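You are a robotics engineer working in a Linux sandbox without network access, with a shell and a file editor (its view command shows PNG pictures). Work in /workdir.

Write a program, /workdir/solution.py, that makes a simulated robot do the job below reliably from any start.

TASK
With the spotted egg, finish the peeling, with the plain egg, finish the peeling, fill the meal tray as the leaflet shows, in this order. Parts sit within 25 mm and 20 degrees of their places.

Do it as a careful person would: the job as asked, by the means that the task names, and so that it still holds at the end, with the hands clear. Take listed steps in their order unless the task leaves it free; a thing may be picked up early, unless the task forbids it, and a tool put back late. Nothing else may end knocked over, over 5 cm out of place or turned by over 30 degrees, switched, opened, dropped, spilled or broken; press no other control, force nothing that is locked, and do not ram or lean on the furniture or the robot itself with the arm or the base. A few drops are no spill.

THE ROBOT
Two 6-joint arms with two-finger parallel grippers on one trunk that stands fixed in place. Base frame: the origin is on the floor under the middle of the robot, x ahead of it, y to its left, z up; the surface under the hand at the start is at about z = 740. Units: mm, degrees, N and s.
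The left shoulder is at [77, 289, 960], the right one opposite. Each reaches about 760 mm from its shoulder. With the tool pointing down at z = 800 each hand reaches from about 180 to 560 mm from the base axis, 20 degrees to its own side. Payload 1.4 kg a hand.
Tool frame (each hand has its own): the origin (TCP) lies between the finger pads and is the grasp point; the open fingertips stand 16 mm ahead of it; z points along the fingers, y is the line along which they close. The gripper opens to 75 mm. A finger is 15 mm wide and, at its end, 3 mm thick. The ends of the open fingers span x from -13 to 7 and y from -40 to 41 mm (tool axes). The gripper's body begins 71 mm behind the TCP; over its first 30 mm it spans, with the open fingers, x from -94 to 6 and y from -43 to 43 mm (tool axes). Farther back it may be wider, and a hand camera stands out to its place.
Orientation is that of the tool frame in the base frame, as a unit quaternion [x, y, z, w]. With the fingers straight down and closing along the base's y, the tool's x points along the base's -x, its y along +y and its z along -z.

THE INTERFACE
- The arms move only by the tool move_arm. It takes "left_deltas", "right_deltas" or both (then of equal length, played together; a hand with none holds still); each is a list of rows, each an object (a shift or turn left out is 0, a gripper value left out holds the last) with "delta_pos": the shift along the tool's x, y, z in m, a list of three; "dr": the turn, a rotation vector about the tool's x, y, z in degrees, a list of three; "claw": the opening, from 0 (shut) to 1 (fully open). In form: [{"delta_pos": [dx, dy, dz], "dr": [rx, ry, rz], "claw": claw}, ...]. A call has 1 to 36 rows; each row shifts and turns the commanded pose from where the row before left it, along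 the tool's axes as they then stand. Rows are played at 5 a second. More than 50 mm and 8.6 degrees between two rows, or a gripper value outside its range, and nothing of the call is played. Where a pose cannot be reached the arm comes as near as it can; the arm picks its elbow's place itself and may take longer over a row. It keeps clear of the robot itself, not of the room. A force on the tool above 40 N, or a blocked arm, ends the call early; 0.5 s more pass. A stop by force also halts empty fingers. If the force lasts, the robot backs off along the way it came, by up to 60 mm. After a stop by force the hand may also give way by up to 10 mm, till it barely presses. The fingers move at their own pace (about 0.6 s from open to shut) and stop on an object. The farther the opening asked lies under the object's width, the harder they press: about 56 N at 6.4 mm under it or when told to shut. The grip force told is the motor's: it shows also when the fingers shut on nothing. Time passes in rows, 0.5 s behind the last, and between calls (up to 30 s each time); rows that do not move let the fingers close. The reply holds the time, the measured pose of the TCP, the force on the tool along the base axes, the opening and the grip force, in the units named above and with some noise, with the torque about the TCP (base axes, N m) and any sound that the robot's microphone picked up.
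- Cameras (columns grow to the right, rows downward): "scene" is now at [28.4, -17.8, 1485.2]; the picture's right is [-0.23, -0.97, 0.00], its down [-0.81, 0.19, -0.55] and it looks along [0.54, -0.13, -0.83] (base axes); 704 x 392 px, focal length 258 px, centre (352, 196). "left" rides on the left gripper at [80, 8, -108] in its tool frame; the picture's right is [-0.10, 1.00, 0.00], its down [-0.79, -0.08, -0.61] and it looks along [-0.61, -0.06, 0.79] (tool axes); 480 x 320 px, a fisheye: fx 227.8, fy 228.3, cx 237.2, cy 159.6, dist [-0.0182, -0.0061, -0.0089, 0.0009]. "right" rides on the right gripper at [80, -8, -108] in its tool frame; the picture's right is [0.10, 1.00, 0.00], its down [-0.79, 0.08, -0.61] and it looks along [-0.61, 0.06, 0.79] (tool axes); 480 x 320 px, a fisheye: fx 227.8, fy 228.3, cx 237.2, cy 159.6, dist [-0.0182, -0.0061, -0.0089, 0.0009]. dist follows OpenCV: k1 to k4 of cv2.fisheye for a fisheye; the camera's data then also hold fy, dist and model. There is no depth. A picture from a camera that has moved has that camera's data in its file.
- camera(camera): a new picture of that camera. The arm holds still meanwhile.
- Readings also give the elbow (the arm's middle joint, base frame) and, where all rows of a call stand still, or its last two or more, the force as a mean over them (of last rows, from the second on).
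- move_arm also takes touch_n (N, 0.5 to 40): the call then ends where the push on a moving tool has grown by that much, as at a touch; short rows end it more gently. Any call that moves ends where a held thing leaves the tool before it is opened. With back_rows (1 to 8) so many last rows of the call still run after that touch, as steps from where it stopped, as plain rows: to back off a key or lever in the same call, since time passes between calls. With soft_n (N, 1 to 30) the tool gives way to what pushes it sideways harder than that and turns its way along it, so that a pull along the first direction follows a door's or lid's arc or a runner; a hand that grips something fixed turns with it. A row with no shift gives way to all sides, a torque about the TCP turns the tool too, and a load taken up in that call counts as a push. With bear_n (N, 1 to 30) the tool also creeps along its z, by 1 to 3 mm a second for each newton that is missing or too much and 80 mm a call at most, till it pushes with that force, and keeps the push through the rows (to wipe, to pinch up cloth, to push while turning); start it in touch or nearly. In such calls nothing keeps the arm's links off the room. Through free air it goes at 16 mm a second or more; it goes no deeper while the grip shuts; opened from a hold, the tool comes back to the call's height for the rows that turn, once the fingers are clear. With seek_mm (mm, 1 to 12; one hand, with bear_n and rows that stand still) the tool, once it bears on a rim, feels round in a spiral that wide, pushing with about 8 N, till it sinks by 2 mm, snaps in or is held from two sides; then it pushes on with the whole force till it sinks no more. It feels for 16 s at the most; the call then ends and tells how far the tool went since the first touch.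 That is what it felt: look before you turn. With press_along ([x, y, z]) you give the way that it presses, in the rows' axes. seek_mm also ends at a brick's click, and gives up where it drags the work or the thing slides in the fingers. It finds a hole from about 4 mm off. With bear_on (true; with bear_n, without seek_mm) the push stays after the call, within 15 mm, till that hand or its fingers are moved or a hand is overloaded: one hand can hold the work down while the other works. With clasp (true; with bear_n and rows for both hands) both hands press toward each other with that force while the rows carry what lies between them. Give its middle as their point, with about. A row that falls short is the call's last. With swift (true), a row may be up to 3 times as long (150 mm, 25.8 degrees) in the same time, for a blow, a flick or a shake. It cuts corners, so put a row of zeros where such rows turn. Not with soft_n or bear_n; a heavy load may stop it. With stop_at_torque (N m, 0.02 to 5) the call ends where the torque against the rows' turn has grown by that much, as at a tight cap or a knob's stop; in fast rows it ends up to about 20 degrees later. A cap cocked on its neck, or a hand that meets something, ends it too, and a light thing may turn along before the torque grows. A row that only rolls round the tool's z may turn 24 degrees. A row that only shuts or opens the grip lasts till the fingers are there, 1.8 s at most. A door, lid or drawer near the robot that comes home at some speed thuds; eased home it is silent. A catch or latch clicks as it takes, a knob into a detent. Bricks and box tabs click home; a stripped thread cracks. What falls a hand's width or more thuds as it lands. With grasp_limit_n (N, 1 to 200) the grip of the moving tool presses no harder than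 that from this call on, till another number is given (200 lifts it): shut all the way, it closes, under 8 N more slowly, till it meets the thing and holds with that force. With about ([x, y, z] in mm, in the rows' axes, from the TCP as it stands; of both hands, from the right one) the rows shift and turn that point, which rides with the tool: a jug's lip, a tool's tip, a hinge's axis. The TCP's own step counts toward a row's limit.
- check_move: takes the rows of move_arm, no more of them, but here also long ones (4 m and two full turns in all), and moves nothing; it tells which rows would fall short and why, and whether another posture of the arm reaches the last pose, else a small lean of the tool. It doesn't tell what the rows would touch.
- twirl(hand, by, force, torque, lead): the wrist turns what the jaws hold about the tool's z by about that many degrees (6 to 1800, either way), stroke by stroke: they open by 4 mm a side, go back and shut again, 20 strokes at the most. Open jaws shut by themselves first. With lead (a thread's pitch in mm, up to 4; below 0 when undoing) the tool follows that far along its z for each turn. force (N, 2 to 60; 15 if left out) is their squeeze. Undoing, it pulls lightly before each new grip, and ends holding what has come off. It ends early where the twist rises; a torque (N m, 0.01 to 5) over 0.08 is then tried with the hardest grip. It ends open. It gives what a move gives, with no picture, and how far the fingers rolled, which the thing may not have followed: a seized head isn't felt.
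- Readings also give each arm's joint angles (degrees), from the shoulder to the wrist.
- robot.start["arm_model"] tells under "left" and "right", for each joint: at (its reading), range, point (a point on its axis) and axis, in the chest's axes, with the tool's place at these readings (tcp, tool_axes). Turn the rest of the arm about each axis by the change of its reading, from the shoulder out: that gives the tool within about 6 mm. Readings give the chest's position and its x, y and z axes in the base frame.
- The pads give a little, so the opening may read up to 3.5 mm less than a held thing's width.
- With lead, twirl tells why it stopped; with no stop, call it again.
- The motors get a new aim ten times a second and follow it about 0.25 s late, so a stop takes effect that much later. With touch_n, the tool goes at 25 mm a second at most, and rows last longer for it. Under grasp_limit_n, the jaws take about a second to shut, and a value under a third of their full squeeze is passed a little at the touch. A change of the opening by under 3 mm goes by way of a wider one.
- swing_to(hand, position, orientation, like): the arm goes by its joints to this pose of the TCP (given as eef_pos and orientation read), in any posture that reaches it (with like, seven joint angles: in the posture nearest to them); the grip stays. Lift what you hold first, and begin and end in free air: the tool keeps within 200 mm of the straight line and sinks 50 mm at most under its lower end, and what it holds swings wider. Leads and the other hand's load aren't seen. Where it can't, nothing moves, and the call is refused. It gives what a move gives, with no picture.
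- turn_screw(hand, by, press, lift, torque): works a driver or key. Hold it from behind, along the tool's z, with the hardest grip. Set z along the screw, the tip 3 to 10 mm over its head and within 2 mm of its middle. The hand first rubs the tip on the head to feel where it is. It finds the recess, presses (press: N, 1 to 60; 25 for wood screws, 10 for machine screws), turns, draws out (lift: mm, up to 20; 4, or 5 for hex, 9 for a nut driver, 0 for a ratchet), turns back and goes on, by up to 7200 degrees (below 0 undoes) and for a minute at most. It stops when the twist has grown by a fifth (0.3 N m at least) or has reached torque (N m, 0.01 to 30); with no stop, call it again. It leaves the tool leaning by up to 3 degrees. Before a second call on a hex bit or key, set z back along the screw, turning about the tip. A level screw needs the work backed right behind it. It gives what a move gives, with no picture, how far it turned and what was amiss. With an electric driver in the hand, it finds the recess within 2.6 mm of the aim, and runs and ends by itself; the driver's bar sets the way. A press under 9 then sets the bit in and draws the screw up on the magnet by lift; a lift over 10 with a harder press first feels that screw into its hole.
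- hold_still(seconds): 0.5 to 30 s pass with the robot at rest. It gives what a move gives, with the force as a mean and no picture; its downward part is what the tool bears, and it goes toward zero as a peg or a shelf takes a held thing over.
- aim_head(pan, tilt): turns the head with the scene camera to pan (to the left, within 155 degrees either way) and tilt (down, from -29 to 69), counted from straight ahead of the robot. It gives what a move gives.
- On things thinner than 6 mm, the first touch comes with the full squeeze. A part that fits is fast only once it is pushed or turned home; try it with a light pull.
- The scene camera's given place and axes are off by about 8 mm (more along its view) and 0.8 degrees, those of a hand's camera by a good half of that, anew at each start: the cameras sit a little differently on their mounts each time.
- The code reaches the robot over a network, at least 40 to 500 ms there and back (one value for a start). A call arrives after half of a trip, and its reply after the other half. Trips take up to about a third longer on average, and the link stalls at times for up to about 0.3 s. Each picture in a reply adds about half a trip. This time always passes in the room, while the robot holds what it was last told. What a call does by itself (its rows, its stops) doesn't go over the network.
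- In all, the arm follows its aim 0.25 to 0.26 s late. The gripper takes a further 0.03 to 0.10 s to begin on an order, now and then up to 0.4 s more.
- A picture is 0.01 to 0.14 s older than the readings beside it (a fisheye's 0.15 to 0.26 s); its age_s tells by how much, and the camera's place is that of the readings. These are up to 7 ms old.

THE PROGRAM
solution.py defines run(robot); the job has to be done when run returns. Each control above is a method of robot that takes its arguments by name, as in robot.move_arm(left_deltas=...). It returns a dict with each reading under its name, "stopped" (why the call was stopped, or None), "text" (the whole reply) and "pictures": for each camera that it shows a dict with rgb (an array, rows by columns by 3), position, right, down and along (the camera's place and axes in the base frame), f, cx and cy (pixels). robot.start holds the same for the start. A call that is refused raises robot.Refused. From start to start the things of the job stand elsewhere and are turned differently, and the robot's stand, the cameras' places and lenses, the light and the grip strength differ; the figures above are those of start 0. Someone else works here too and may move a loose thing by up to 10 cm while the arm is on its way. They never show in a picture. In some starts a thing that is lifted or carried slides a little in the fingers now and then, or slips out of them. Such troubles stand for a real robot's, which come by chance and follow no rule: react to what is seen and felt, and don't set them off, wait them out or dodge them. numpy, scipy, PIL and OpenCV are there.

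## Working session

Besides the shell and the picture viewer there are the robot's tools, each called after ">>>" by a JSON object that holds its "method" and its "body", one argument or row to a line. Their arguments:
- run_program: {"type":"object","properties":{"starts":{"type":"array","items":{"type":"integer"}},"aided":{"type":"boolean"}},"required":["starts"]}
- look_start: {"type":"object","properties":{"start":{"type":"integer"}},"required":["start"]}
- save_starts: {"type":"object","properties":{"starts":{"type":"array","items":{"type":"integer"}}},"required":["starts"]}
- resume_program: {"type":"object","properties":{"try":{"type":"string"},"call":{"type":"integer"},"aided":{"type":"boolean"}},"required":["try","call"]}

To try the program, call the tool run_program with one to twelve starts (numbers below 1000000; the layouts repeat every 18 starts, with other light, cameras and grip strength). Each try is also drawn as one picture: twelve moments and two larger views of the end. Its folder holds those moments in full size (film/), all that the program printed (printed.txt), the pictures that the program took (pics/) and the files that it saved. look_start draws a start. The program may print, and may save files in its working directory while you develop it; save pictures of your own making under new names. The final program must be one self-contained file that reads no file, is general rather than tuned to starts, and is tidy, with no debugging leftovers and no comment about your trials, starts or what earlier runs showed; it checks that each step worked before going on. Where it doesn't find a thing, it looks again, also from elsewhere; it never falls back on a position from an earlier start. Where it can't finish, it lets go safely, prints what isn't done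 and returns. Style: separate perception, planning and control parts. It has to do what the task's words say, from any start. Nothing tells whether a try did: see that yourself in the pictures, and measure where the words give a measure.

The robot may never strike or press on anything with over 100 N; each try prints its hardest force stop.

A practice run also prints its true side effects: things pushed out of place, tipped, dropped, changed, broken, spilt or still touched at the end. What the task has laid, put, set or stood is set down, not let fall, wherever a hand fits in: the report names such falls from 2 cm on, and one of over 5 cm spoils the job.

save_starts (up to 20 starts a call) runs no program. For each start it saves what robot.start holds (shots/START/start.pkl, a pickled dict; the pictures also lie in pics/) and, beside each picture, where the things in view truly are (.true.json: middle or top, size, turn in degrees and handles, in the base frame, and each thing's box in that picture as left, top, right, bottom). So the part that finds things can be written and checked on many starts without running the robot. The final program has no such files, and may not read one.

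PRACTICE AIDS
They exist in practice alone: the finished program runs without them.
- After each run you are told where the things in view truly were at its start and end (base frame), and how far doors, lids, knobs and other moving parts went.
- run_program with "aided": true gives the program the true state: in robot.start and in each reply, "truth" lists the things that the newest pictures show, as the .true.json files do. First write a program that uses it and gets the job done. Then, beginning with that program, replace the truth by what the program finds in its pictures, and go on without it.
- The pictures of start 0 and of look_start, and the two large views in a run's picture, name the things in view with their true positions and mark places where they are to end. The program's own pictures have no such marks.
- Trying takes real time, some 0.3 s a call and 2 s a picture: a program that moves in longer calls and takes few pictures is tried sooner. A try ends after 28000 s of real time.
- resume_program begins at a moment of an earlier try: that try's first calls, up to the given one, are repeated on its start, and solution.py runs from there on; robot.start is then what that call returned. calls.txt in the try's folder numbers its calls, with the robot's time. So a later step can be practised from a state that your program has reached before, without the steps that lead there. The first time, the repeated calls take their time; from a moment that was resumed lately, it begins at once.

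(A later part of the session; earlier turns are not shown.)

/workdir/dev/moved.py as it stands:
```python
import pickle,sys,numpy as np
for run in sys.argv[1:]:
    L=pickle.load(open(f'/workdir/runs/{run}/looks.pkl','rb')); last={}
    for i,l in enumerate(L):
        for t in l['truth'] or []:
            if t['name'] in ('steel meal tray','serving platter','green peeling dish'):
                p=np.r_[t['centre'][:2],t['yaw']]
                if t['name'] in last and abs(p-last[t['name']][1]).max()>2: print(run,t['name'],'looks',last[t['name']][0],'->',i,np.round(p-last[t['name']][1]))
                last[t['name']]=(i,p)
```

```bash
cd /workdir; python dev/moved.py 039_start89; for s in 89 107; do echo == $s; grep -v "plan cpu.* None\|relay cpu" runs/039_start$s/trace.txt | sed -n '/DRAWN tray/,$p' | cut -c1-200; done
```

```text
039_start89 steel meal tray looks 6 -> 7 [-21.   1.   0.]
039_start89 steel meal tray looks 10 -> 11 [-21. -21. -10.]
039_start89 serving platter looks 10 -> 11 [ -5. -15.  -1.]
== 89
 47 t110 DRAWN tray True [517.  -51.3 753. ] -91.35578403036314
 47 t110 plan cpu5.2 4.0 l[713, -43, 763](r737 c111 l5 t0) -> l[450, 7, 767](r487 c-54 l5 t0) gap9
 50 t121 look#8 r[626, -71, 852](r611 c0 l39 t0) bias [ 8.3  2.4 -2.6] by [0.9 0.2 0.5] tray(4,-10,0;2) seco(5,1,-0;2) cpu0.9
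 50 t121 plan cpu5.0 4.1 l[713, -38, 763](r735 c-68 l4 t0) -> l[455, 0, 767](r495 c-54 l5 t0) gap9
 50 t121 plan cpu1.2 18.4 r[713, -50, 780](r699 c63 l38 t-42) -> r[597, -349, 775](r539 c29 l38 t-26) gap18
 53 t136 look#9 r[663, -43, 834](r655 c61 l37 t-41) bias [11.8  2.4 -2.1] by [0.8 0.  0. ] seco(11,2,-0;1) cpu0.2
 57 t142 look#10 r[694, -47, 813](r682 c61 l43 t-42) bias [12.5  2.2 -2. ] by [ 0.4 -0.   0. ] seco(11,0,-0;2) cpu0.2
 59 t146 down r[720, -49, 779](r706 c63 l43 t-41) miss [ 0.4  2.1 -0.3  0.1  0.5  0.4]
 60 t148 rested r[731, -46, 779](r717 c61 l45 t-44) miss [10.9  5.7 -0.3  1.7 -2.4  0.7] aim [-10.9  -5.7 -30. ]
 64 t156 scooped r[740, -46, 774](r726 c60 l47 t-47) miss [20.7  5.4 -5.6  2.3 -6.1  0.6] aim [-20.7  -5.4 -37.2] 42.4
 66 t160 grip 30 r[738, -46, 767](r723 c61 l46 t-46) opening 35.1 force 25.5
 71 t171 look#11 r[591, -346, 815](r532 c30 l41 t-26) bias [11.4  1.1 -3.7] by [2.6 0.  0. ] temp(3,-3,0;2) held seco(4,-2,0;2) [ 0.4  0.1 -1.7  0.9  2.7  0.5] cpu1.1
 74 t176 look#12 r[615, -302, 815](r554 c45 l43 t-31) bias [15.3  1.4 -3.2] by [ 3.3  0.1 -0. ] tray(-3,0,0;3) temp(7,-1,0;3) held seco(5,1,3;2) same cpu2.3
 77 t183 look#13 r[617, -297, 814](r557 c25 l44 t-26) bias [12.3  1.9 -3.7] by [-2.1  0.3 -0.1] tray(-5,-6,0;3) temp(6,-2,0;3) held seco(4,0,0;1) same cpu0.8
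 83 t194 let go 50.5
 85 t195 look#14 r[623, -272, 834](r563 c20 l47 t-27) bias [11.8  2.5 -3.5] by [-1.1  0.2  0.2] tray(-4,-8,0;2) seco(5,1,-0;2) cpu0.6
 85 t195 plan cpu0.9 7.1 r[625, -310, 770](r564 c25 l29 t0) -> r[432, -28, 769](r460 c42 l29 t0) gap9
 89 t202 look#15 r[631, -307, 836](r570 c25 l29 t-1) bias [ 7.4  0.7 -3.2] by [ 1.3 -0.1 -0.1] plat(6,-3,0;2) tray(-8,-9,0;3) seco(5,2,-0;3) cpu1.2
 95 t211 look#16 r[625, -308, 787](r565 c25 l29 t0) bias [ 7.4  0.5 -3.2] by [ 0.3 -0.1 -0. ] plat(6,-1,0;3) tray(-10,-4,0;3) seco(3,3,-0;3) cpu0.8
 97 t215 down r[625, -307, 776](r564 c25 l29 t0) miss [ 2.2  0.1  6.3  0.1 -0.2 -0.1]
100 t220 grip 15 r[621, -308, 767](r561 c25 l28 t0) opening 36.8 force 11.0
105 t231 look#17 r[424, -33, 817](r451 c42 l27 t0) bias [ 3.6  1.2 -2.6] by [-1.  -0.7 -0.2] tray(6,-2,0;3) firs(4,-2,-1;3) held seco(3,-4,-1;4) [ 0.1 -0.2  0.4 -0.1 -2.3  0. ] cpu0.7
108 t235 look#18 r[437, -27, 814](r465 c42 l25 t0) bias [ 2.9  1.2 -2.6] by [-0.3  0.  -0. ] tray(7,-3,0;3) firs(5,-3,-1;3) held seco(4,-5,-2;3) [-0.  -0.1 -0.2 -0.   0.1  0.3] cpu0.7
115 t247 let go 42.3
117 t248 look#19 r[445, -25, 826](r473 c43 l28 t-1) bias [ 3.6  1.2 -2.5] by [ 0. -0.  0.] tray(7,-4,0;3) seco(4,-6,-1;4) firs(6,-4,-1;3) cpu0.7
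117 t248 SERVED second roll [   1.2   -0.1 -179.3]
118 t255 end pics 21 cpu 64
== 107
 51 t100 DRAWN tray True [508.8 -49.7 753. ] -90.72902853910543
 51 t100 plan cpu5.4 4.0 l[715, -37, 763](r736 c-68 l5 t0) -> l[441, 8, 767](r479 c-53 l4 t0) gap9
 54 t112 look#9 r[631, -73, 857](r614 c0 l39 t0) bias [ 9.8  2.1 -3.3] by [ 2.6 -0.   0. ] seco(8,1,-0;3) cpu0.2
 54 t112 plan cpu5.4 4.0 l[716, -43, 763](r740 c112 l5 t0) -> l[441, 8, 767](r479 c-53 l4 t0) gap9
 54 t112 plan cpu2.5 16.3 r[713, -48, 781](r700 c64 l33 t-47) -> r[678, -144, 773](r637 c30 l33 t-31) gap18
 57 t127 look#10 r[652, -44, 833](r645 c61 l32 t-46) bias [11.3  2.5 -2.6] by [-0.6  0.   0. ] seco(12,2,-0;2) cpu0.2
 61 t132 look#11 r[688, -45, 815](r678 c61 l38 t-47) bias [11.6  2.3 -2.6] by [-0.2 -0.   0. ] seco(12,1,-0;1) cpu0.2
 63 t135 down r[718, -48, 781](r704 c63 l37 t-46) miss [ 0.3  1.   0.  -0.1  0.1  0.2]
 64 t137 rested r[727, -44, 780](r714 c61 l39 t-49) miss [10.1  4.6 -1.2  1.  -2.5  0.1] aim [-10.1  -4.6 -28.8]
 68 t145 scooped r[731, -44, 768](r718 c61 l40 t-50) miss [ 13.6   5.5 -13.3   1.3  -3.5   0.5] aim [-13.6  -5.5 -28.7] 41.4
 70 t148 grip 30 r[731, -45, 767](r717 c61 l40 t-50) opening 35.0 force 27.6
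 75 t155 look#12 r[670, -95, 806](r643 c27 l36 t-30) bias [ 8.5  3.1 -3.3] by [ 0.1  0.7 -0. ] tray(7,-9,0;3) held seco(8,-1,0;3) [ 2.7 -0.2 -4.6  0.7  1.7 -0.5] cpu0.6
 82 t166 let go 50.5
 84 t166 look#13 r[662, -64, 837](r646 c23 l41 t-31) bias [10.7  3.4 -3.2] by [1.6 0.  0. ] seco(13,1,-0;3) cpu0.2
 84 t166 plan cpu0.3 15.3 r[675, -114, 764](r642 c28 l41 t-10) -> r[448, -33, 768](r470 c57 l41 t-2) gap9
 88 t171 look#14 r[670, -106, 827](r639 c27 l41 t-10) bias [10.4  2.2 -2.7] by [ 1.  -0.2  0.2] tray(7,-11,0;4) seco(10,-0,-0;4) cpu0.6
 93 t176 look#15 r[669, -112, 792](r637 c29 l40 t-10) bias [11.3  2.1 -2.6] by [ 1.  -0.   0.1] tray(6,-11,0;4) seco(9,1,-0;4) cpu0.6
 96 t180 down r[669, -113, 764](r637 c29 l40 t-9) miss [-2.3  1.5 -0.5 -0.1  0.3  0.1]
 99 t184 grip 15 r[673, -114, 763](r640 c29 l41 t-9) opening 36.0 force 16.0
104 t192 look#16 r[448, -40, 814](r467 c58 l39 t-1) bias [ 3.7  1.  -1.9] by [-1.  -0.3  0.1] tray(5,2,0;3) firs(-1,0,-1;6) held seco(2,1,-2;3) same cpu0.9
107 t195 look#17 r[441, -20, 817](r472 c51 l33 t5) bias [ 2.3  1.  -2.2] by [-0.2 -0.1 -0.1] tray(6,1,0;3) held seco(3,1,-3;3) [-0.5 -1.   1.5  0.5 -2.6  0.7] cpu0.6
115 t207 let go 44.8
117 t207 look#18 r[447, -12, 849](r481 c53 l36 t-2) bias [ 4.   1.4 -1.8] by [-0.3  0.   0.2] tray(7,1,0;3) seco(4,1,-1;3) firs(3,-3,-1;3) cpu1.2
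117 t207 plan cpu16.0 10.7 l[496, -17, 770](r538 c125 l17 t-10) -> l[448, 39, 770](r467 c-61 l17 t-10) gap9
117 t207 plan cpu1.0 13.4 r[506, 19, 789](r548 c-56 l18 t49) -> r[497, 7, 789](r534 c-56 l18 t49) gap0
120 t240 look#19 r[506, 18, 845](r547 c-57 l17 t49) bias [12.3  2.6 -1.5] by [ 0.9 -0.2  0.6] tray(6,-0,0;2) seco(3,-1,-1;2) cpu0.7
125 t249 drew [ -8.5 -12.3   0. ] [ 4.3  1.9 -4.1] [-2.6 -7.3 -4.8]
127 t250 look#20 r[500, 8, 831](r537 c-53 l21 t52) bias [12.8  2.7 -1.5] by [-0.  0. -0.] seco(5,-3,-1;2) cpu0.3
127 t250 DRAWN second roll True [485.9   1.1 761. ] 91.34361157505012
127 t250 plan cpu16.5 10.7 l[485, -27, 770](r536 c128 l16 t-9) -> l[448, 38, 770](r468 c-61 l17 t-9) gap9
127 t250 plan cpu1.3 14.6 r[487, -30, 769](r505 c58 l35 t0) -> r[346, 91, 765](r484 c-2 l35 t0) gap4
130 t277 look#21 r[486, -30, 822](r504 c58 l34 t0) bias [ 2.9  0.9 -2.2] by [-0.4 -0.3 -0.2] tray(7,-3,0;3) seco(3,-3,-1;4) firs(0,-4,-1;4) cpu1.1
133 t281 look#22 r[486, -29, 802](r504 c60 l35 t0) bias [ 3.8  0.9 -2. ] by [1.  0.  0.2] tray(7,-2,0;3) seco(3,-2,-1;4) firs(-3,-2,-1;7) cpu1.1
134 t284 down r[486, -28, 768](r505 c60 l35 t0) miss [ 0.5  0.3 -0.2  0.2  0.2  0.1]
136 t288 grip 15 r[485, -28, 767](r504 c60 l35 t0) opening 36.8 force 13.7
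137 t290    >> ['stopped in row 7 (right hand): the held thing left the tool; the commanded pose is now the measured one']
137 t290 SETBACK the right arm stopped: stopped in row 7 (right hand): the held thing left the tool; the commanded pose is now the measured one
143 t298 let go 10.0
145 t299 look#23 r[482, -33, 867](r499 c60 l34 t1) bias [ 1.5  0.6 -2.3] by [-1.8 -0.2 -0.2] tray(7,-3,0;3) seco(4,-4,-1;4) firs(4,-9,-1;2) cpu0.8
145 t299 plan cpu12.7 11.2 l[480, -33, 770](r535 c130 l17 t-9) -> l[449, 35, 770](r470 c-60 l17 t-10) gap9
145 t299 plan cpu0.9 14.1 l[495, -16, 785](r538 c-89 l0 t43) -> l[497, -1, 785](r530 c-91 l0 t43) gap0
149 t336 look#24 l[497, -12, 861](r536 c-89 l0 t43) bias [22.6 -0.   0. ] by [22.6 -0.   0. ] seco(9,7,-1;0) firs(7,6,-1;1) cpu2.2
149 t336 SETBACK no way to get at the second roll
152 t342 let go 10.3
152 t342 SETBACK the tray leaves no way to go on
155 t346 let go 85.0
159 t359 look#25 r[483, -73, 874](r479 c0 l14 t0) bias [-0.   1.7 -3.6] by [-0.8  0.1 -0.2] tray(-1,-4,0;3) seco(-3,-6,-1;5) firs(-3,-9,-1;4) cpu0.8
159 t359 plan cpu12.8 11.4 l[473, -34, 770](r531 c131 l11 t-9) -> l[440, 34, 770](r464 c-59 l11 t-10) gap9
159 t359 plan cpu4.6 15.9 r[477, -55, 769](r483 c62 l29 t10) -> r[330, -79, 766](r348 c33 l29 t10) gap4
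162 t385 look#26 r[487, -56, 826](r491 c62 l28 t9) bias [-0.8  0.2 -2.7] by [ 0.1 -0.2 -0.2] tray(6,-2,0;3) seco(3,-2,-1;4) firs(7,-4,-1;-3) cpu1.0
167 t396 look#27 r[486, -51, 798](r493 c62 l35 t10) bias [ 0.9  0.2 -2.2] by [1.3 0.1 0.3] tray(4,1,0;3) seco(-0,5,-1;4) cpu0.7
169 t400 down r[481, -44, 771](r492 c61 l35 t9) miss [ 2.   1.1  2.3  0.3 -0.2  0.3]
174 t405 grip 30 r[477, -46, 768](r488 c60 l34 t10) opening 36.1 force 27.2
179 t411 look#28 r[327, -84, 812](r343 c33 l34 t2) bias [ 4.8  2.  -2.1] by [ 0.5  0.3 -0. ] tray(-1,5,0;3) held seco(3,3,-3;3) [-0.1 -0.5  3.   0.5 -2.3  1. ] cpu0.5
185 t421 let go 51.3
187 t421 look#29 r[343, -81, 828](r358 c37 l33 t10) bias [ 6.8  1.2 -2.1] by [ 3.6 -0.2  0. ] tray(0,3,0;3) seco(1,-1,-0;4) cpu0.7
187 t421 plan cpu3.8 10.5 l[347, -23, 767](r432 c-57 l4 t0) -> l[440, 26, 771](r468 c-59 l5 t0) gap9
191 t439 look#30 l[350, -20, 813](r431 c-57 l8 t3) bias [ 2.  -4.8 -2.8] by [-9.5 -4.8 -2.8] tray(7,11,0;-2) seco(9,13,-0;-2) cpu2.4
196 t448 look#31 l[351, -18, 794](r431 c-64 l11 t0) bias [ 1.7 -4.7 -3.3] by [ 0.3  0.  -0.4] tray(8,13,0;-2) seco(9,13,-0;-1) cpu0.5
197 t450 down l[352, -19, 770](r433 c-64 l11 t0) miss [ 0.5 -0.7  2.5 -0.3 -0.2 -0.2]
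200 t454 grip 15 l[352, -18, 766](r432 c-63 l10 t0) opening 37.1 force 14.8
206 t462 look#32 l[451, 32, 812](r474 c-65 l11 t0) bias [-1.4 -4.4 -4. ] by [-3.3 -0.6  0.1] tray(6,9,0;-2) held seco(8,10,-2;-1) [ 0.4  0.1 -0.6  0.1 -0.8  0.1] cpu0.7
212 t472 let go 52.6
214 t472 look#33 l[469, 29, 846](r490 c-69 l10 t3) bias [-0.9 -4.5 -3.9] by [-1.  -0.2  0.1] tray(6,8,0;-2) seco(8,6,-1;-2) firs(8,8,-1;-2) cpu1.4
214 t472 plan cpu18.9 11.8 l[505, -9, 771](r542 c-61 l-13 t0) -> l[453, 48, 771](r466 c112 l-12 t7) gap9
214 t472 plan cpu1.0 9.4 r[516, 24, 789](r559 c-80 l0 t52) -> r[491, 17, 789](r535 c-81 l0 t52) gap0
218 t513 look#34 r[516, 22, 845](r558 c-79 l0 t51) bias [11.5  2.8 -2.1] by [-0.8  0.  -0. ] seco(4,-1,-1;2) firs(3,-3,-1;3) cpu0.3
222 t522 drew [-18.3  18.4   0. ] [ 3.9  0.7 -8.5] [-8.  14.8 -8.3]
224 t523 look#35 r[504, 33, 827](r554 c-82 l0 t50) bias [12.4  3.  -2.1] by [ 0.8  0.  -0. ] seco(6,-2,-1;2) firs(6,-5,-1;2) cpu0.4
224 t523 DRAWN second roll True [489.5  20.2 761. ] 93.33759871059185
224 t523 plan cpu8.6 9.2 l[490, 17, 771](r514 c126 l11 t0) -> l[449, 19, 771](r480 c-59 l11 t0) gap9
224 t523 DRAWN second roll False [489.5  20.2 761. ] 93.33759871059185
224 t523 SERVED second roll [  37.5   -0.1 -171. ]
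224 t523 SETBACK the second roll leaves no way to go on
227 t544 let go 10.1
231 t556 look#36 l[471, 36, 857](r488 c0 l14 t0) bias [ 0.3 -4.2 -3.7] by [-0.4 -0.4  0.3] tray(3,6,0;-1) seco(6,6,-1;-1) firs(6,6,-1;-2) cpu1.0
232 t562 end pics 38 cpu 224
```

```bash
cd /workdir; ls; wc -l src/*; cp -r src tmp/src_039; ls runs | tail -8
```

```text
build.sh
dev
pics
runs
shots
solution.py
src
start0
tmp
   362 src/a_geometry.py
   754 src/b_perception.py
   675 src/c_planning.py
   255 src/d_control.py
   491 src/e_job.py
  2537 total
038_start35
038_start53
038_start71
038_start89
039_start107
039_start125
039_start53
039_start89
```

```bash
cd /workdir; cat src/e_job.py
```

```text
# ======================================================================
# The job
# ======================================================================

HEAD_AIMS = ((-5, 56), (-25, 50), (15, 50), (-5, 66))
LAST_LOOK = 28.0            # height above a grasp from which the hand aims for the last time
CARRY_HEIGHT = 44.0
RUB_FORCE, EGG_FORCE, FIRM_FORCE, SCOUR_FORCE, FAR_FORCE = 2, 8, 15, 20, 30
SCOUR_DEPTHS = (19, 25)     # how far the command lies below the floor for a first and a second try
DRAW_DEPTH, SCOOP_DEPTH = 20, 30
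REMOTE = 705.0              # from this distance on, a thing that escapes the fingers may end out of reach
SHELL_AREA = 450.0          # the least that shows of a loose piece, in mm²
SHELL_THICKNESS = 1.7       # what a piece adds to the opening once it is loose under a pad


class Job:
    def __init__(self, robot):
        self.robot = robot
        self.table = Table()
        self.arms = [Arm(robot, hand) for hand in SIDE]
        self.active = self.arms[0]      # the arm that moved last
        self.held = None                # the thing in its hand
        self.hold = None                # the pose of that thing in the tool's frame
        self.held_width = 0.0
        self.setback = None             # the setback that is still to be recovered from
        self.shown = []                 # the things that the last look showed
        self.drawn = []                 # the vessels that have been drawn nearer

    # ------------------------------------------------------------ moving about

    def travel(self, arm, goal, opening=FULL_OPENING):
        """Take an arm over the things to a pose, with the other arm out of the way."""
        for other in self.arms:
            if other is not arm:
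                self.park(other)
        self.fly(arm, goal, opening)

    def fly(self, arm, goal, opening=FULL_OPENING):
        self.active = arm
        if self.held is None:
            arm.fly(plan_path(self.table, arm, goal, opening), 0, opening)
        else:
            arm.fly(plan_path(self.table, arm, goal, arm.opening, self.held), 4)
            self.track(arm)

    def is_parked(self, arm):
        return norm(at(arm.pose) - at(parking(arm.hand))) < 40

    def park(self, *arms):
        for arm in arms:
            if not self.is_parked(arm):
                self.fly(arm, parking(arm.hand))

    def track(self, arm):
        """Let the held thing's pose follow the hand."""
        if self.held is not None:
            self.held.pose = arm.pose @ self.hold

    def is_holding(self, arm):
        return self.held is not None and arm.opening > self.held_width - 14

    # ------------------------------------------------------------ looking

    def wide_views(self):
        """Views of the whole table: the scene camera's with several aims, then those of the hands."""
        for pan, tilt in HEAD_AIMS:
            self.park(*self.arms)
            self.robot.aim_head(pan=pan, tilt=tilt)
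            picture = self.robot.camera(camera='scene')['pictures']['scene']
            yield View(picture, camera_pose(picture))
        for arm in self.arms:
            for tool in lookouts(arm.hand):
                self.travel(arm, tool)
                yield arm.look()

    def find_all(self):
        """Look over the table, from one place after another, until everything has been seen."""
        table = self.table
        for view in self.wide_views():
            survey(view, table, [thing for thing in table.everything if thing.pose is None])
            if table.things == table.everything:
                return

    def look(self, arm, *wanted):
        """Look with a hand's camera, and correct the arm and the things near it. The wanted things must show."""
        view, tool = arm.look(), arm.pose
        if self.held is not None:
            if not self.is_holding(arm):
                raise Setback(f'the {self.held.name} has slipped out')
            self.track(arm)
            pose = fit_held(view, self.held, tool)
            if pose is not None:
                self.held.pose, self.hold = pose, inverse(tool) @ pose
            hide_food(view, self.held)
        self.shown, error = inspect(view, self.table, tool, (4, 2) if arm.gaugings else (8, 3), wanted, self.held)
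        arm.correct(error, any(thing.kind in HOLLOWS for thing in self.shown))
        self.track(arm)
        for thing in wanted:
            if thing not in self.shown:
                raise Lost(thing)
        return view.moved(arm.pose @ inverse(tool))

    def overlook(self, thing, *more):
        """A view from above that shows a thing, and maybe more."""
        require(thing, *more)
        move = cheapest(self.arms, lambda arm, bound: viewpoint(arm, thing, bound))
        if move is None:
            raise Stuck(thing)
        self.travel(move.arm, move.place)
        return self.look(move.arm, thing, *more)

    def examine(self, *things):
        """Like overlook, from other sides if need be; None if no view shows the things."""
        views = []
        return views[0] if self.persist(lambda: views.append(self.overlook(*things)), lambda: views, 4) else None

    def seek(self, thing):
        """Look for a lost thing where it last was, then wherever a wide view shows one like it."""
        def is_there():
            with suppress(Setback):
                self.overlook(thing)
                return True

        last, ruled_out = thing.pose, []
        if is_there():
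            return
        for view in self.wide_views():
            if not survey(view, self.table, [thing], ruled_out):
                continue
            if thing.pose is last or is_there():
                return
            ruled_out.append(at(thing.pose))
            if last is None:
                thing.pose = None
            else:
                note_pose(self.table, thing, last)
                last = thing.pose

    # ------------------------------------------------------------ gripping

    def approach(self, thing, move, plan, above=raised, opening=FULL_OPENING):
        """Bring the hand over a thing, and return the move as `plan(arm, bound)` renews it after each look."""
        arm = move.arm
        for looks in range(6):
            self.travel(arm, above(move.grasp.tool), opening)
            self.look(arm, thing)
            move = plan(arm, np.inf)
            if move is None:
                raise Setback(f'no way to get at the {thing.name}')
            if is_close(arm.pose, above(move.grasp.tool), looks):
                return move
        raise Setback(f'the hand did not come to rest over the {thing.name}')

    def reach_for(self, thing, move, plan):
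        """Bring the open fingers just above a thing, and aim them for the last time."""
        move = self.approach(thing, move, plan)
        grasp, before = move.grasp, thing.pose
        move.arm.come_over(grasp.tool, LAST_LOOK, raised, grasp.width + 2 * grasp.gap)
        self.look(move.arm, thing)
        if norm(at(thing.pose) - at(before)) > 12:
            raise Setback(f'the {thing.name} has moved')
        grasp.tool = shift(at(thing.pose) - at(before)) @ grasp.tool
        return move

    def pick_up(self, thing, grasps_of, places_for, force):
        """Take a thing with a grasp that suits one of the places that `places_for(arm, fine)` gives;
        returns the move, or None if no arm has one."""
        def plan(arm, bound):
            return plan_move(self.table, arm, thing, grasps_of(thing), places_for(arm, False), bound)

        move = cheapest(self.arms, plan)
        if move is None:
            return None
        move = self.reach_for(thing, move, plan)
        arm, grasp = move.arm, move.grasp
        arm.come_down(grasp.tool)
        if is_scoop(grasp.tool):
            arm.scoop(grasp.tool, SCOOP_DEPTH, grasp.width + 4)
        else:
            arm.settle(grasp.tool, 2.0)
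        arm.grip(force)
        if not -9 < arm.opening - grasp.width < 7:
            raise Missed(thing)
        self.held, self.held_width = thing, arm.opening
        self.hold = gripped(thing, grasp.tool if is_scoop(grasp.tool) else arm.pose)
        self.lift(arm)
        return move

    def lift(self, arm):
        arm.rise(CARRY_HEIGHT)
        self.track(arm)

    def placing(self, arm, places_for):
        """The tool's pose for the best of the places that the held thing can be brought to."""
        grasp = Grasps(arm.pose[None], np.array([arm.opening + 1]), np.array([RELEASE_GAP]), np.zeros(1))
        move = best_place(self.table, arm, self.held, grasp, places_for(arm, True))
        if move is None:
            raise Setback(f'no room to set the {self.held.name} down')
        return move.place

    def carry(self, arm, place, places_for, *vessel):
        """Carry the held thing over a place, renewing that after each look; returns the place."""
        for looks in range(5):
            self.travel(arm, lifted(place, CARRY_HEIGHT))
            self.look(arm, *vessel)
            place = self.placing(arm, places_for)
            if is_close(arm.pose, lifted(place, CARRY_HEIGHT), looks):
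                break
        return place

    def lay_down(self, arm, place, places_for, *vessel):
        """Set the held thing down at the best of the places, and see where it has come to rest."""
        thing = self.held
        place = self.carry(arm, place, places_for, *vessel)
        arm.come_over(place, LAST_LOOK, lifted)
        arm.take_up_slack()
        arm.go(lifted(place, -2), 9)
        self.let_go(arm, release_opening(self.table, thing, arm.pose, arm.opening + 1.5))
        self.look(arm, thing)

    def let_go(self, arm, opening, pressed=False):
        """Open the fingers as far as there is room, lift the hand if it is among the things, and open it fully.
        A hand that may be `pressed` on something goes straight up first, so as not to drag it along."""
        self.track(arm)
        if self.held is not None:
            note_pose(self.table, self.held, self.held.pose)
            self.held = None
        for egg in self.table.eggs:
            egg.certainty = 0.0
        arm.set_fingers(opening)
        if at(arm.pose)[2] < TABLE_Z + 75:
            if pressed:
                arm.rise(15)
            arm.go(raised(arm.pose, HOVER + 5), 15)
        arm.set_fingers(FULL_OPENING, 2)

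    def transfer(self, thing, places_for, *vessel, far=False):
        """Move a thing to one of the places; False if no arm can."""
        force = EGG_FORCE if thing.kind is EGG else FAR_FORCE if far and thing.kind.period else FIRM_FORCE
        move = self.pick_up(thing, partial(far_grasps, self.table) if far else grasps_for, places_for, force)
        if move is not None:
            self.lay_down(move.arm, move.place, places_for, *vessel)
        return move is not None

    def draw_nearer(self, thing):
        """Draw a thing a little nearer with the shut fingers, laid on top of a food or dipped into a vessel;
        False if no arm can. No vessel is drawn twice."""
        is_vessel = thing.kind in HOLLOWS
        plan = partial(plan_tug if is_vessel else plan_draw, self.table, thing)
        move = None if thing in self.drawn else cheapest(self.arms, plan)
        if move is None:
            return False
        move = self.approach(thing, move, plan, lifted, 0.0)
        self.drawn += [thing] * is_vessel
        move.arm.draw(move.grasp.tool, move.place, 0 if is_vessel else DRAW_DEPTH)
        self.look(move.arm, thing)
        return True

    # ------------------------------------------------------------ setbacks

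    def set_aside(self, arm):
        """Set the held thing down at the nearest free place."""
        self.track(arm)
        if at(self.held.pose)[2] < TABLE_Z + CARRY_HEIGHT:
            self.lift(arm)
        self.look(arm)
        places = spare_places(self.table, self.held)
        self.lay_down(arm, self.placing(arm, lambda arm, fine: places), lambda arm, fine: places)

    def recover(self):
        """After a setback: set down what is held, lift the hand clear, and find what was lost."""
        arm, thing = self.active, self.held
        arm.shunned.append(arm.pose)
        arm.wait_for_fingers()
        if self.is_holding(arm):
            self.set_aside(arm)
        else:
            self.let_go(arm, arm.opening + 10, pressed=True)
            if thing is not None:
                self.look(arm, thing)
        if isinstance(self.setback, Lost):
            self.seek(self.setback.thing)
            for food in self.table.contents(self.setback.thing):
                if food not in self.shown:
                    self.seek(food)
        self.setback = None

    def persist(self, step, done, tries):
        """Repeat a step until it is done, with a recovery after each setback."""
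        for arm in self.arms:
            arm.shunned = []
        while tries > 0:
            try:
                if self.setback is not None:
                    self.recover()
                if not done():
                    step()
                if done():
                    return True
                tries -= 1
            except Setback as setback:
                print('Setback:', setback)
                self.setback = setback
                tries -= setback.tries_used
        return False

    # ------------------------------------------------------------ peeling

    def scour_egg(self, egg, piece, work):
        """Take an egg up and rub a piece of its shell off on the floor of the dish, until that is seen to lie there."""
        table = self.table

        def scouring(arm, fine):
            return scouring_places(table, arm, egg, piece)

        def resting(arm, fine):
            return resting_places(table, arm, egg)

        move = self.pick_up(egg, side_grasps, scouring, SCOUR_FORCE)
        if move is None:
            return self.turn_egg(egg)
        arm = move.arm
        spot = self.carry(arm, move.place, scouring, table.dish) @ self.hold
        hover, before = arm.pose, litter_at(table, at(spot)[None], 36)

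        def came_off():
            return litter_at(table, at(spot)[None], 36) > before + SHELL_AREA

        for depth in SCOUR_DEPTHS:
            place = spot @ inverse(self.hold)
            arm.come_over(place, LAST_LOOK, lifted)
            arm.scour(place, depth, SCOUR_SWAY + 5)
            work[piece] -= 0.3 if piece == UNDERSIDE else 0.2
            arm.go(hover, 12)
            self.look(arm)
            if came_off():
                work[piece] = 0
                break
        self.lay_down(arm, self.placing(arm, resting), resting, table.dish)
        if came_off():
            work[piece] = 0

    def turn_egg(self, egg):
        """Lay an egg that can't be worked on where it is at a better place in the dish."""
        if not (self.transfer(egg, lambda arm, fine: resting_places(self.table, arm, egg), self.table.dish)
                or self.bring_nearer(egg)):
            raise Stuck(egg)

    def rub_flanks(self, egg, work):
        """Slide the lightly shut fingers down an egg's flanks, until both pieces are felt to come loose and part them."""
        def plan(arm, bound):
            return plan_rub(self.table, arm, egg, bound)

        move = cheapest(self.arms, plan) if self.table.dish.covers(at(egg.pose)) else None
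        if move is None:
            return self.turn_egg(egg)
        move = self.reach_for(egg, move, plan)
        arm, top = move.arm, raised(move.grasp.tool, RUB_TO - RUB_FROM - 1)
        arm.come_down(top)
        for _ in range(3):
            arm.settle(top, 2.0)
            arm.grip(RUB_FORCE)
            if not -6 < arm.opening - move.grasp.width < 7:
                raise Missed(egg)
            parted = arm.opening + 1.6 * SHELL_THICKNESS
            work[FLANKS] -= arm.stroke_down(RUB_TO - RUB_FROM, lambda: arm.opening > parted) / 25
            if arm.opening > parted:
                work[FLANKS] = 0
            if work[FLANKS] <= 0:
                break
            arm.set_fingers(arm.opening + 8)
            arm.go(top, 8)
        self.let_go(arm, release_opening(self.table, egg, arm.pose, arm.opening + 1.5))
        self.look(arm, egg)

    def peel(self, egg):
        """Take the shell off an egg. A piece is done with once it was seen or felt to come loose,
        or has been rubbed several times as far as a piece needs."""
        work = dict.fromkeys((UNDERSIDE, CAP, FLANKS), 1.0)

        def step():
            require(self.table.dish, egg)
            piece = next(piece for piece in work if work[piece] > 0)
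            if piece == FLANKS:
                self.rub_flanks(egg, work)
            else:
                self.scour_egg(egg, piece, work)

        egg.peeled = self.persist(step, lambda: max(work.values()) <= 0, 24)
        return egg.peeled

    # ------------------------------------------------------------ filling the tray

    def bring_nearer(self, thing):
        """Carry a thing that is hard to get at to a handier spot, or draw it there; False if no arm can."""
        if thing not in self.shown:
            self.overlook(thing)
            return True
        distance, wall = distance_out(thing), wall_before(self.table, thing)
        if distance > REMOTE and wall is None and self.draw_nearer(thing) and distance_out(thing) < distance - 4:
            return True
        nearer = nearer_places(self.table, thing)
        return (self.transfer(thing, lambda arm, fine: nearer, far=True)
                or wall is not None and self.draw_nearer(wall) or self.draw_nearer(thing))

    def serve(self, food):
        """Take a food to its place, by way of other spots if no arm can do it in one move."""
        table = self.table

        def places(arm, fine):
            return places_near(table, food, meal_place(table, food), arm.hand, fine)

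        def step():
            require(table.tray, food)
            if self.transfer(food, places, table.tray):
                return
            relay = relay_places(table, self.arms, food, meal_place(table, food))
            if relay is None:
                raise Stuck(table.tray)
            if not (self.transfer(food, lambda arm, fine: relay) or self.bring_nearer(food)):
                raise Stuck(food)

        self.persist(step, lambda: is_served(table, food, 17, 15), 20)

    def confirm(self, food):
        """Whether a food lies well within the bounds of its place, by a look from above and, in doubt, from a second side."""
        table = self.table

        def step():
            self.overlook(food, table.tray)
            self.active.shunned.append(self.active.pose)

        if is_served(table, food, 60, 90):
            self.persist(step, lambda: food in self.shown and is_served(table, food, 15, 12), 2)
        return is_served(table, food, 19, 15)

    def fill_tray(self):
        table = self.table
        view = self.examine(table.tray)
        if view is None:
            return
        table.tray.pose = tray_direction(view, table.tray.pose)
        nearer_roll_first(table)
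        astray = table.foods
        for _ in range(3):
            for food in astray:
                self.serve(food)
            self.shown = []
            astray = [food for food in table.foods if not self.confirm(food)]
            if not astray:
                return

    # ------------------------------------------------------------ from start to end

    def work(self):
        table = self.table
        self.persist(self.find_all, lambda: table.things == table.everything, 1)
        self.examine(table.dish, *table.eggs)
        if all(self.peel(egg) for egg in table.eggs):
            self.fill_tray()

    def withdraw(self):
        """Leave both hands empty and clear of the table."""
        def clear():
            return self.held is None and all(map(self.is_parked, self.arms))

        def lower_and_open():
            arm = self.active
            if self.held is not None:
                self.track(arm)
                arm.go(shift(self.table.at_rest(self.held.kind, at(self.held.pose)) - at(self.held.pose)) @ arm.pose, 6)
            self.let_go(arm, arm.opening + 10)

        for _ in range(3):
            if self.persist(lambda: self.park(*self.arms), clear, 3):
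                return
            self.setback = None
            self.persist(lower_and_open, lambda: self.held is None, 1)

    def report(self):
        undone = [f'the {egg.name} is not peeled' for egg in self.table.eggs if not egg.peeled]
        undone += [f'the {food.name} is not in its place' for food in self.table.foods if not is_served(self.table, food, 25, 20)]
        print('Not done: ' + '; '.join(undone) + '.' if undone else 'Both eggs are peeled and the tray is filled.')


def run(robot):
    job = Job(robot)
    job.work()
    job.withdraw()
    job.report()
```

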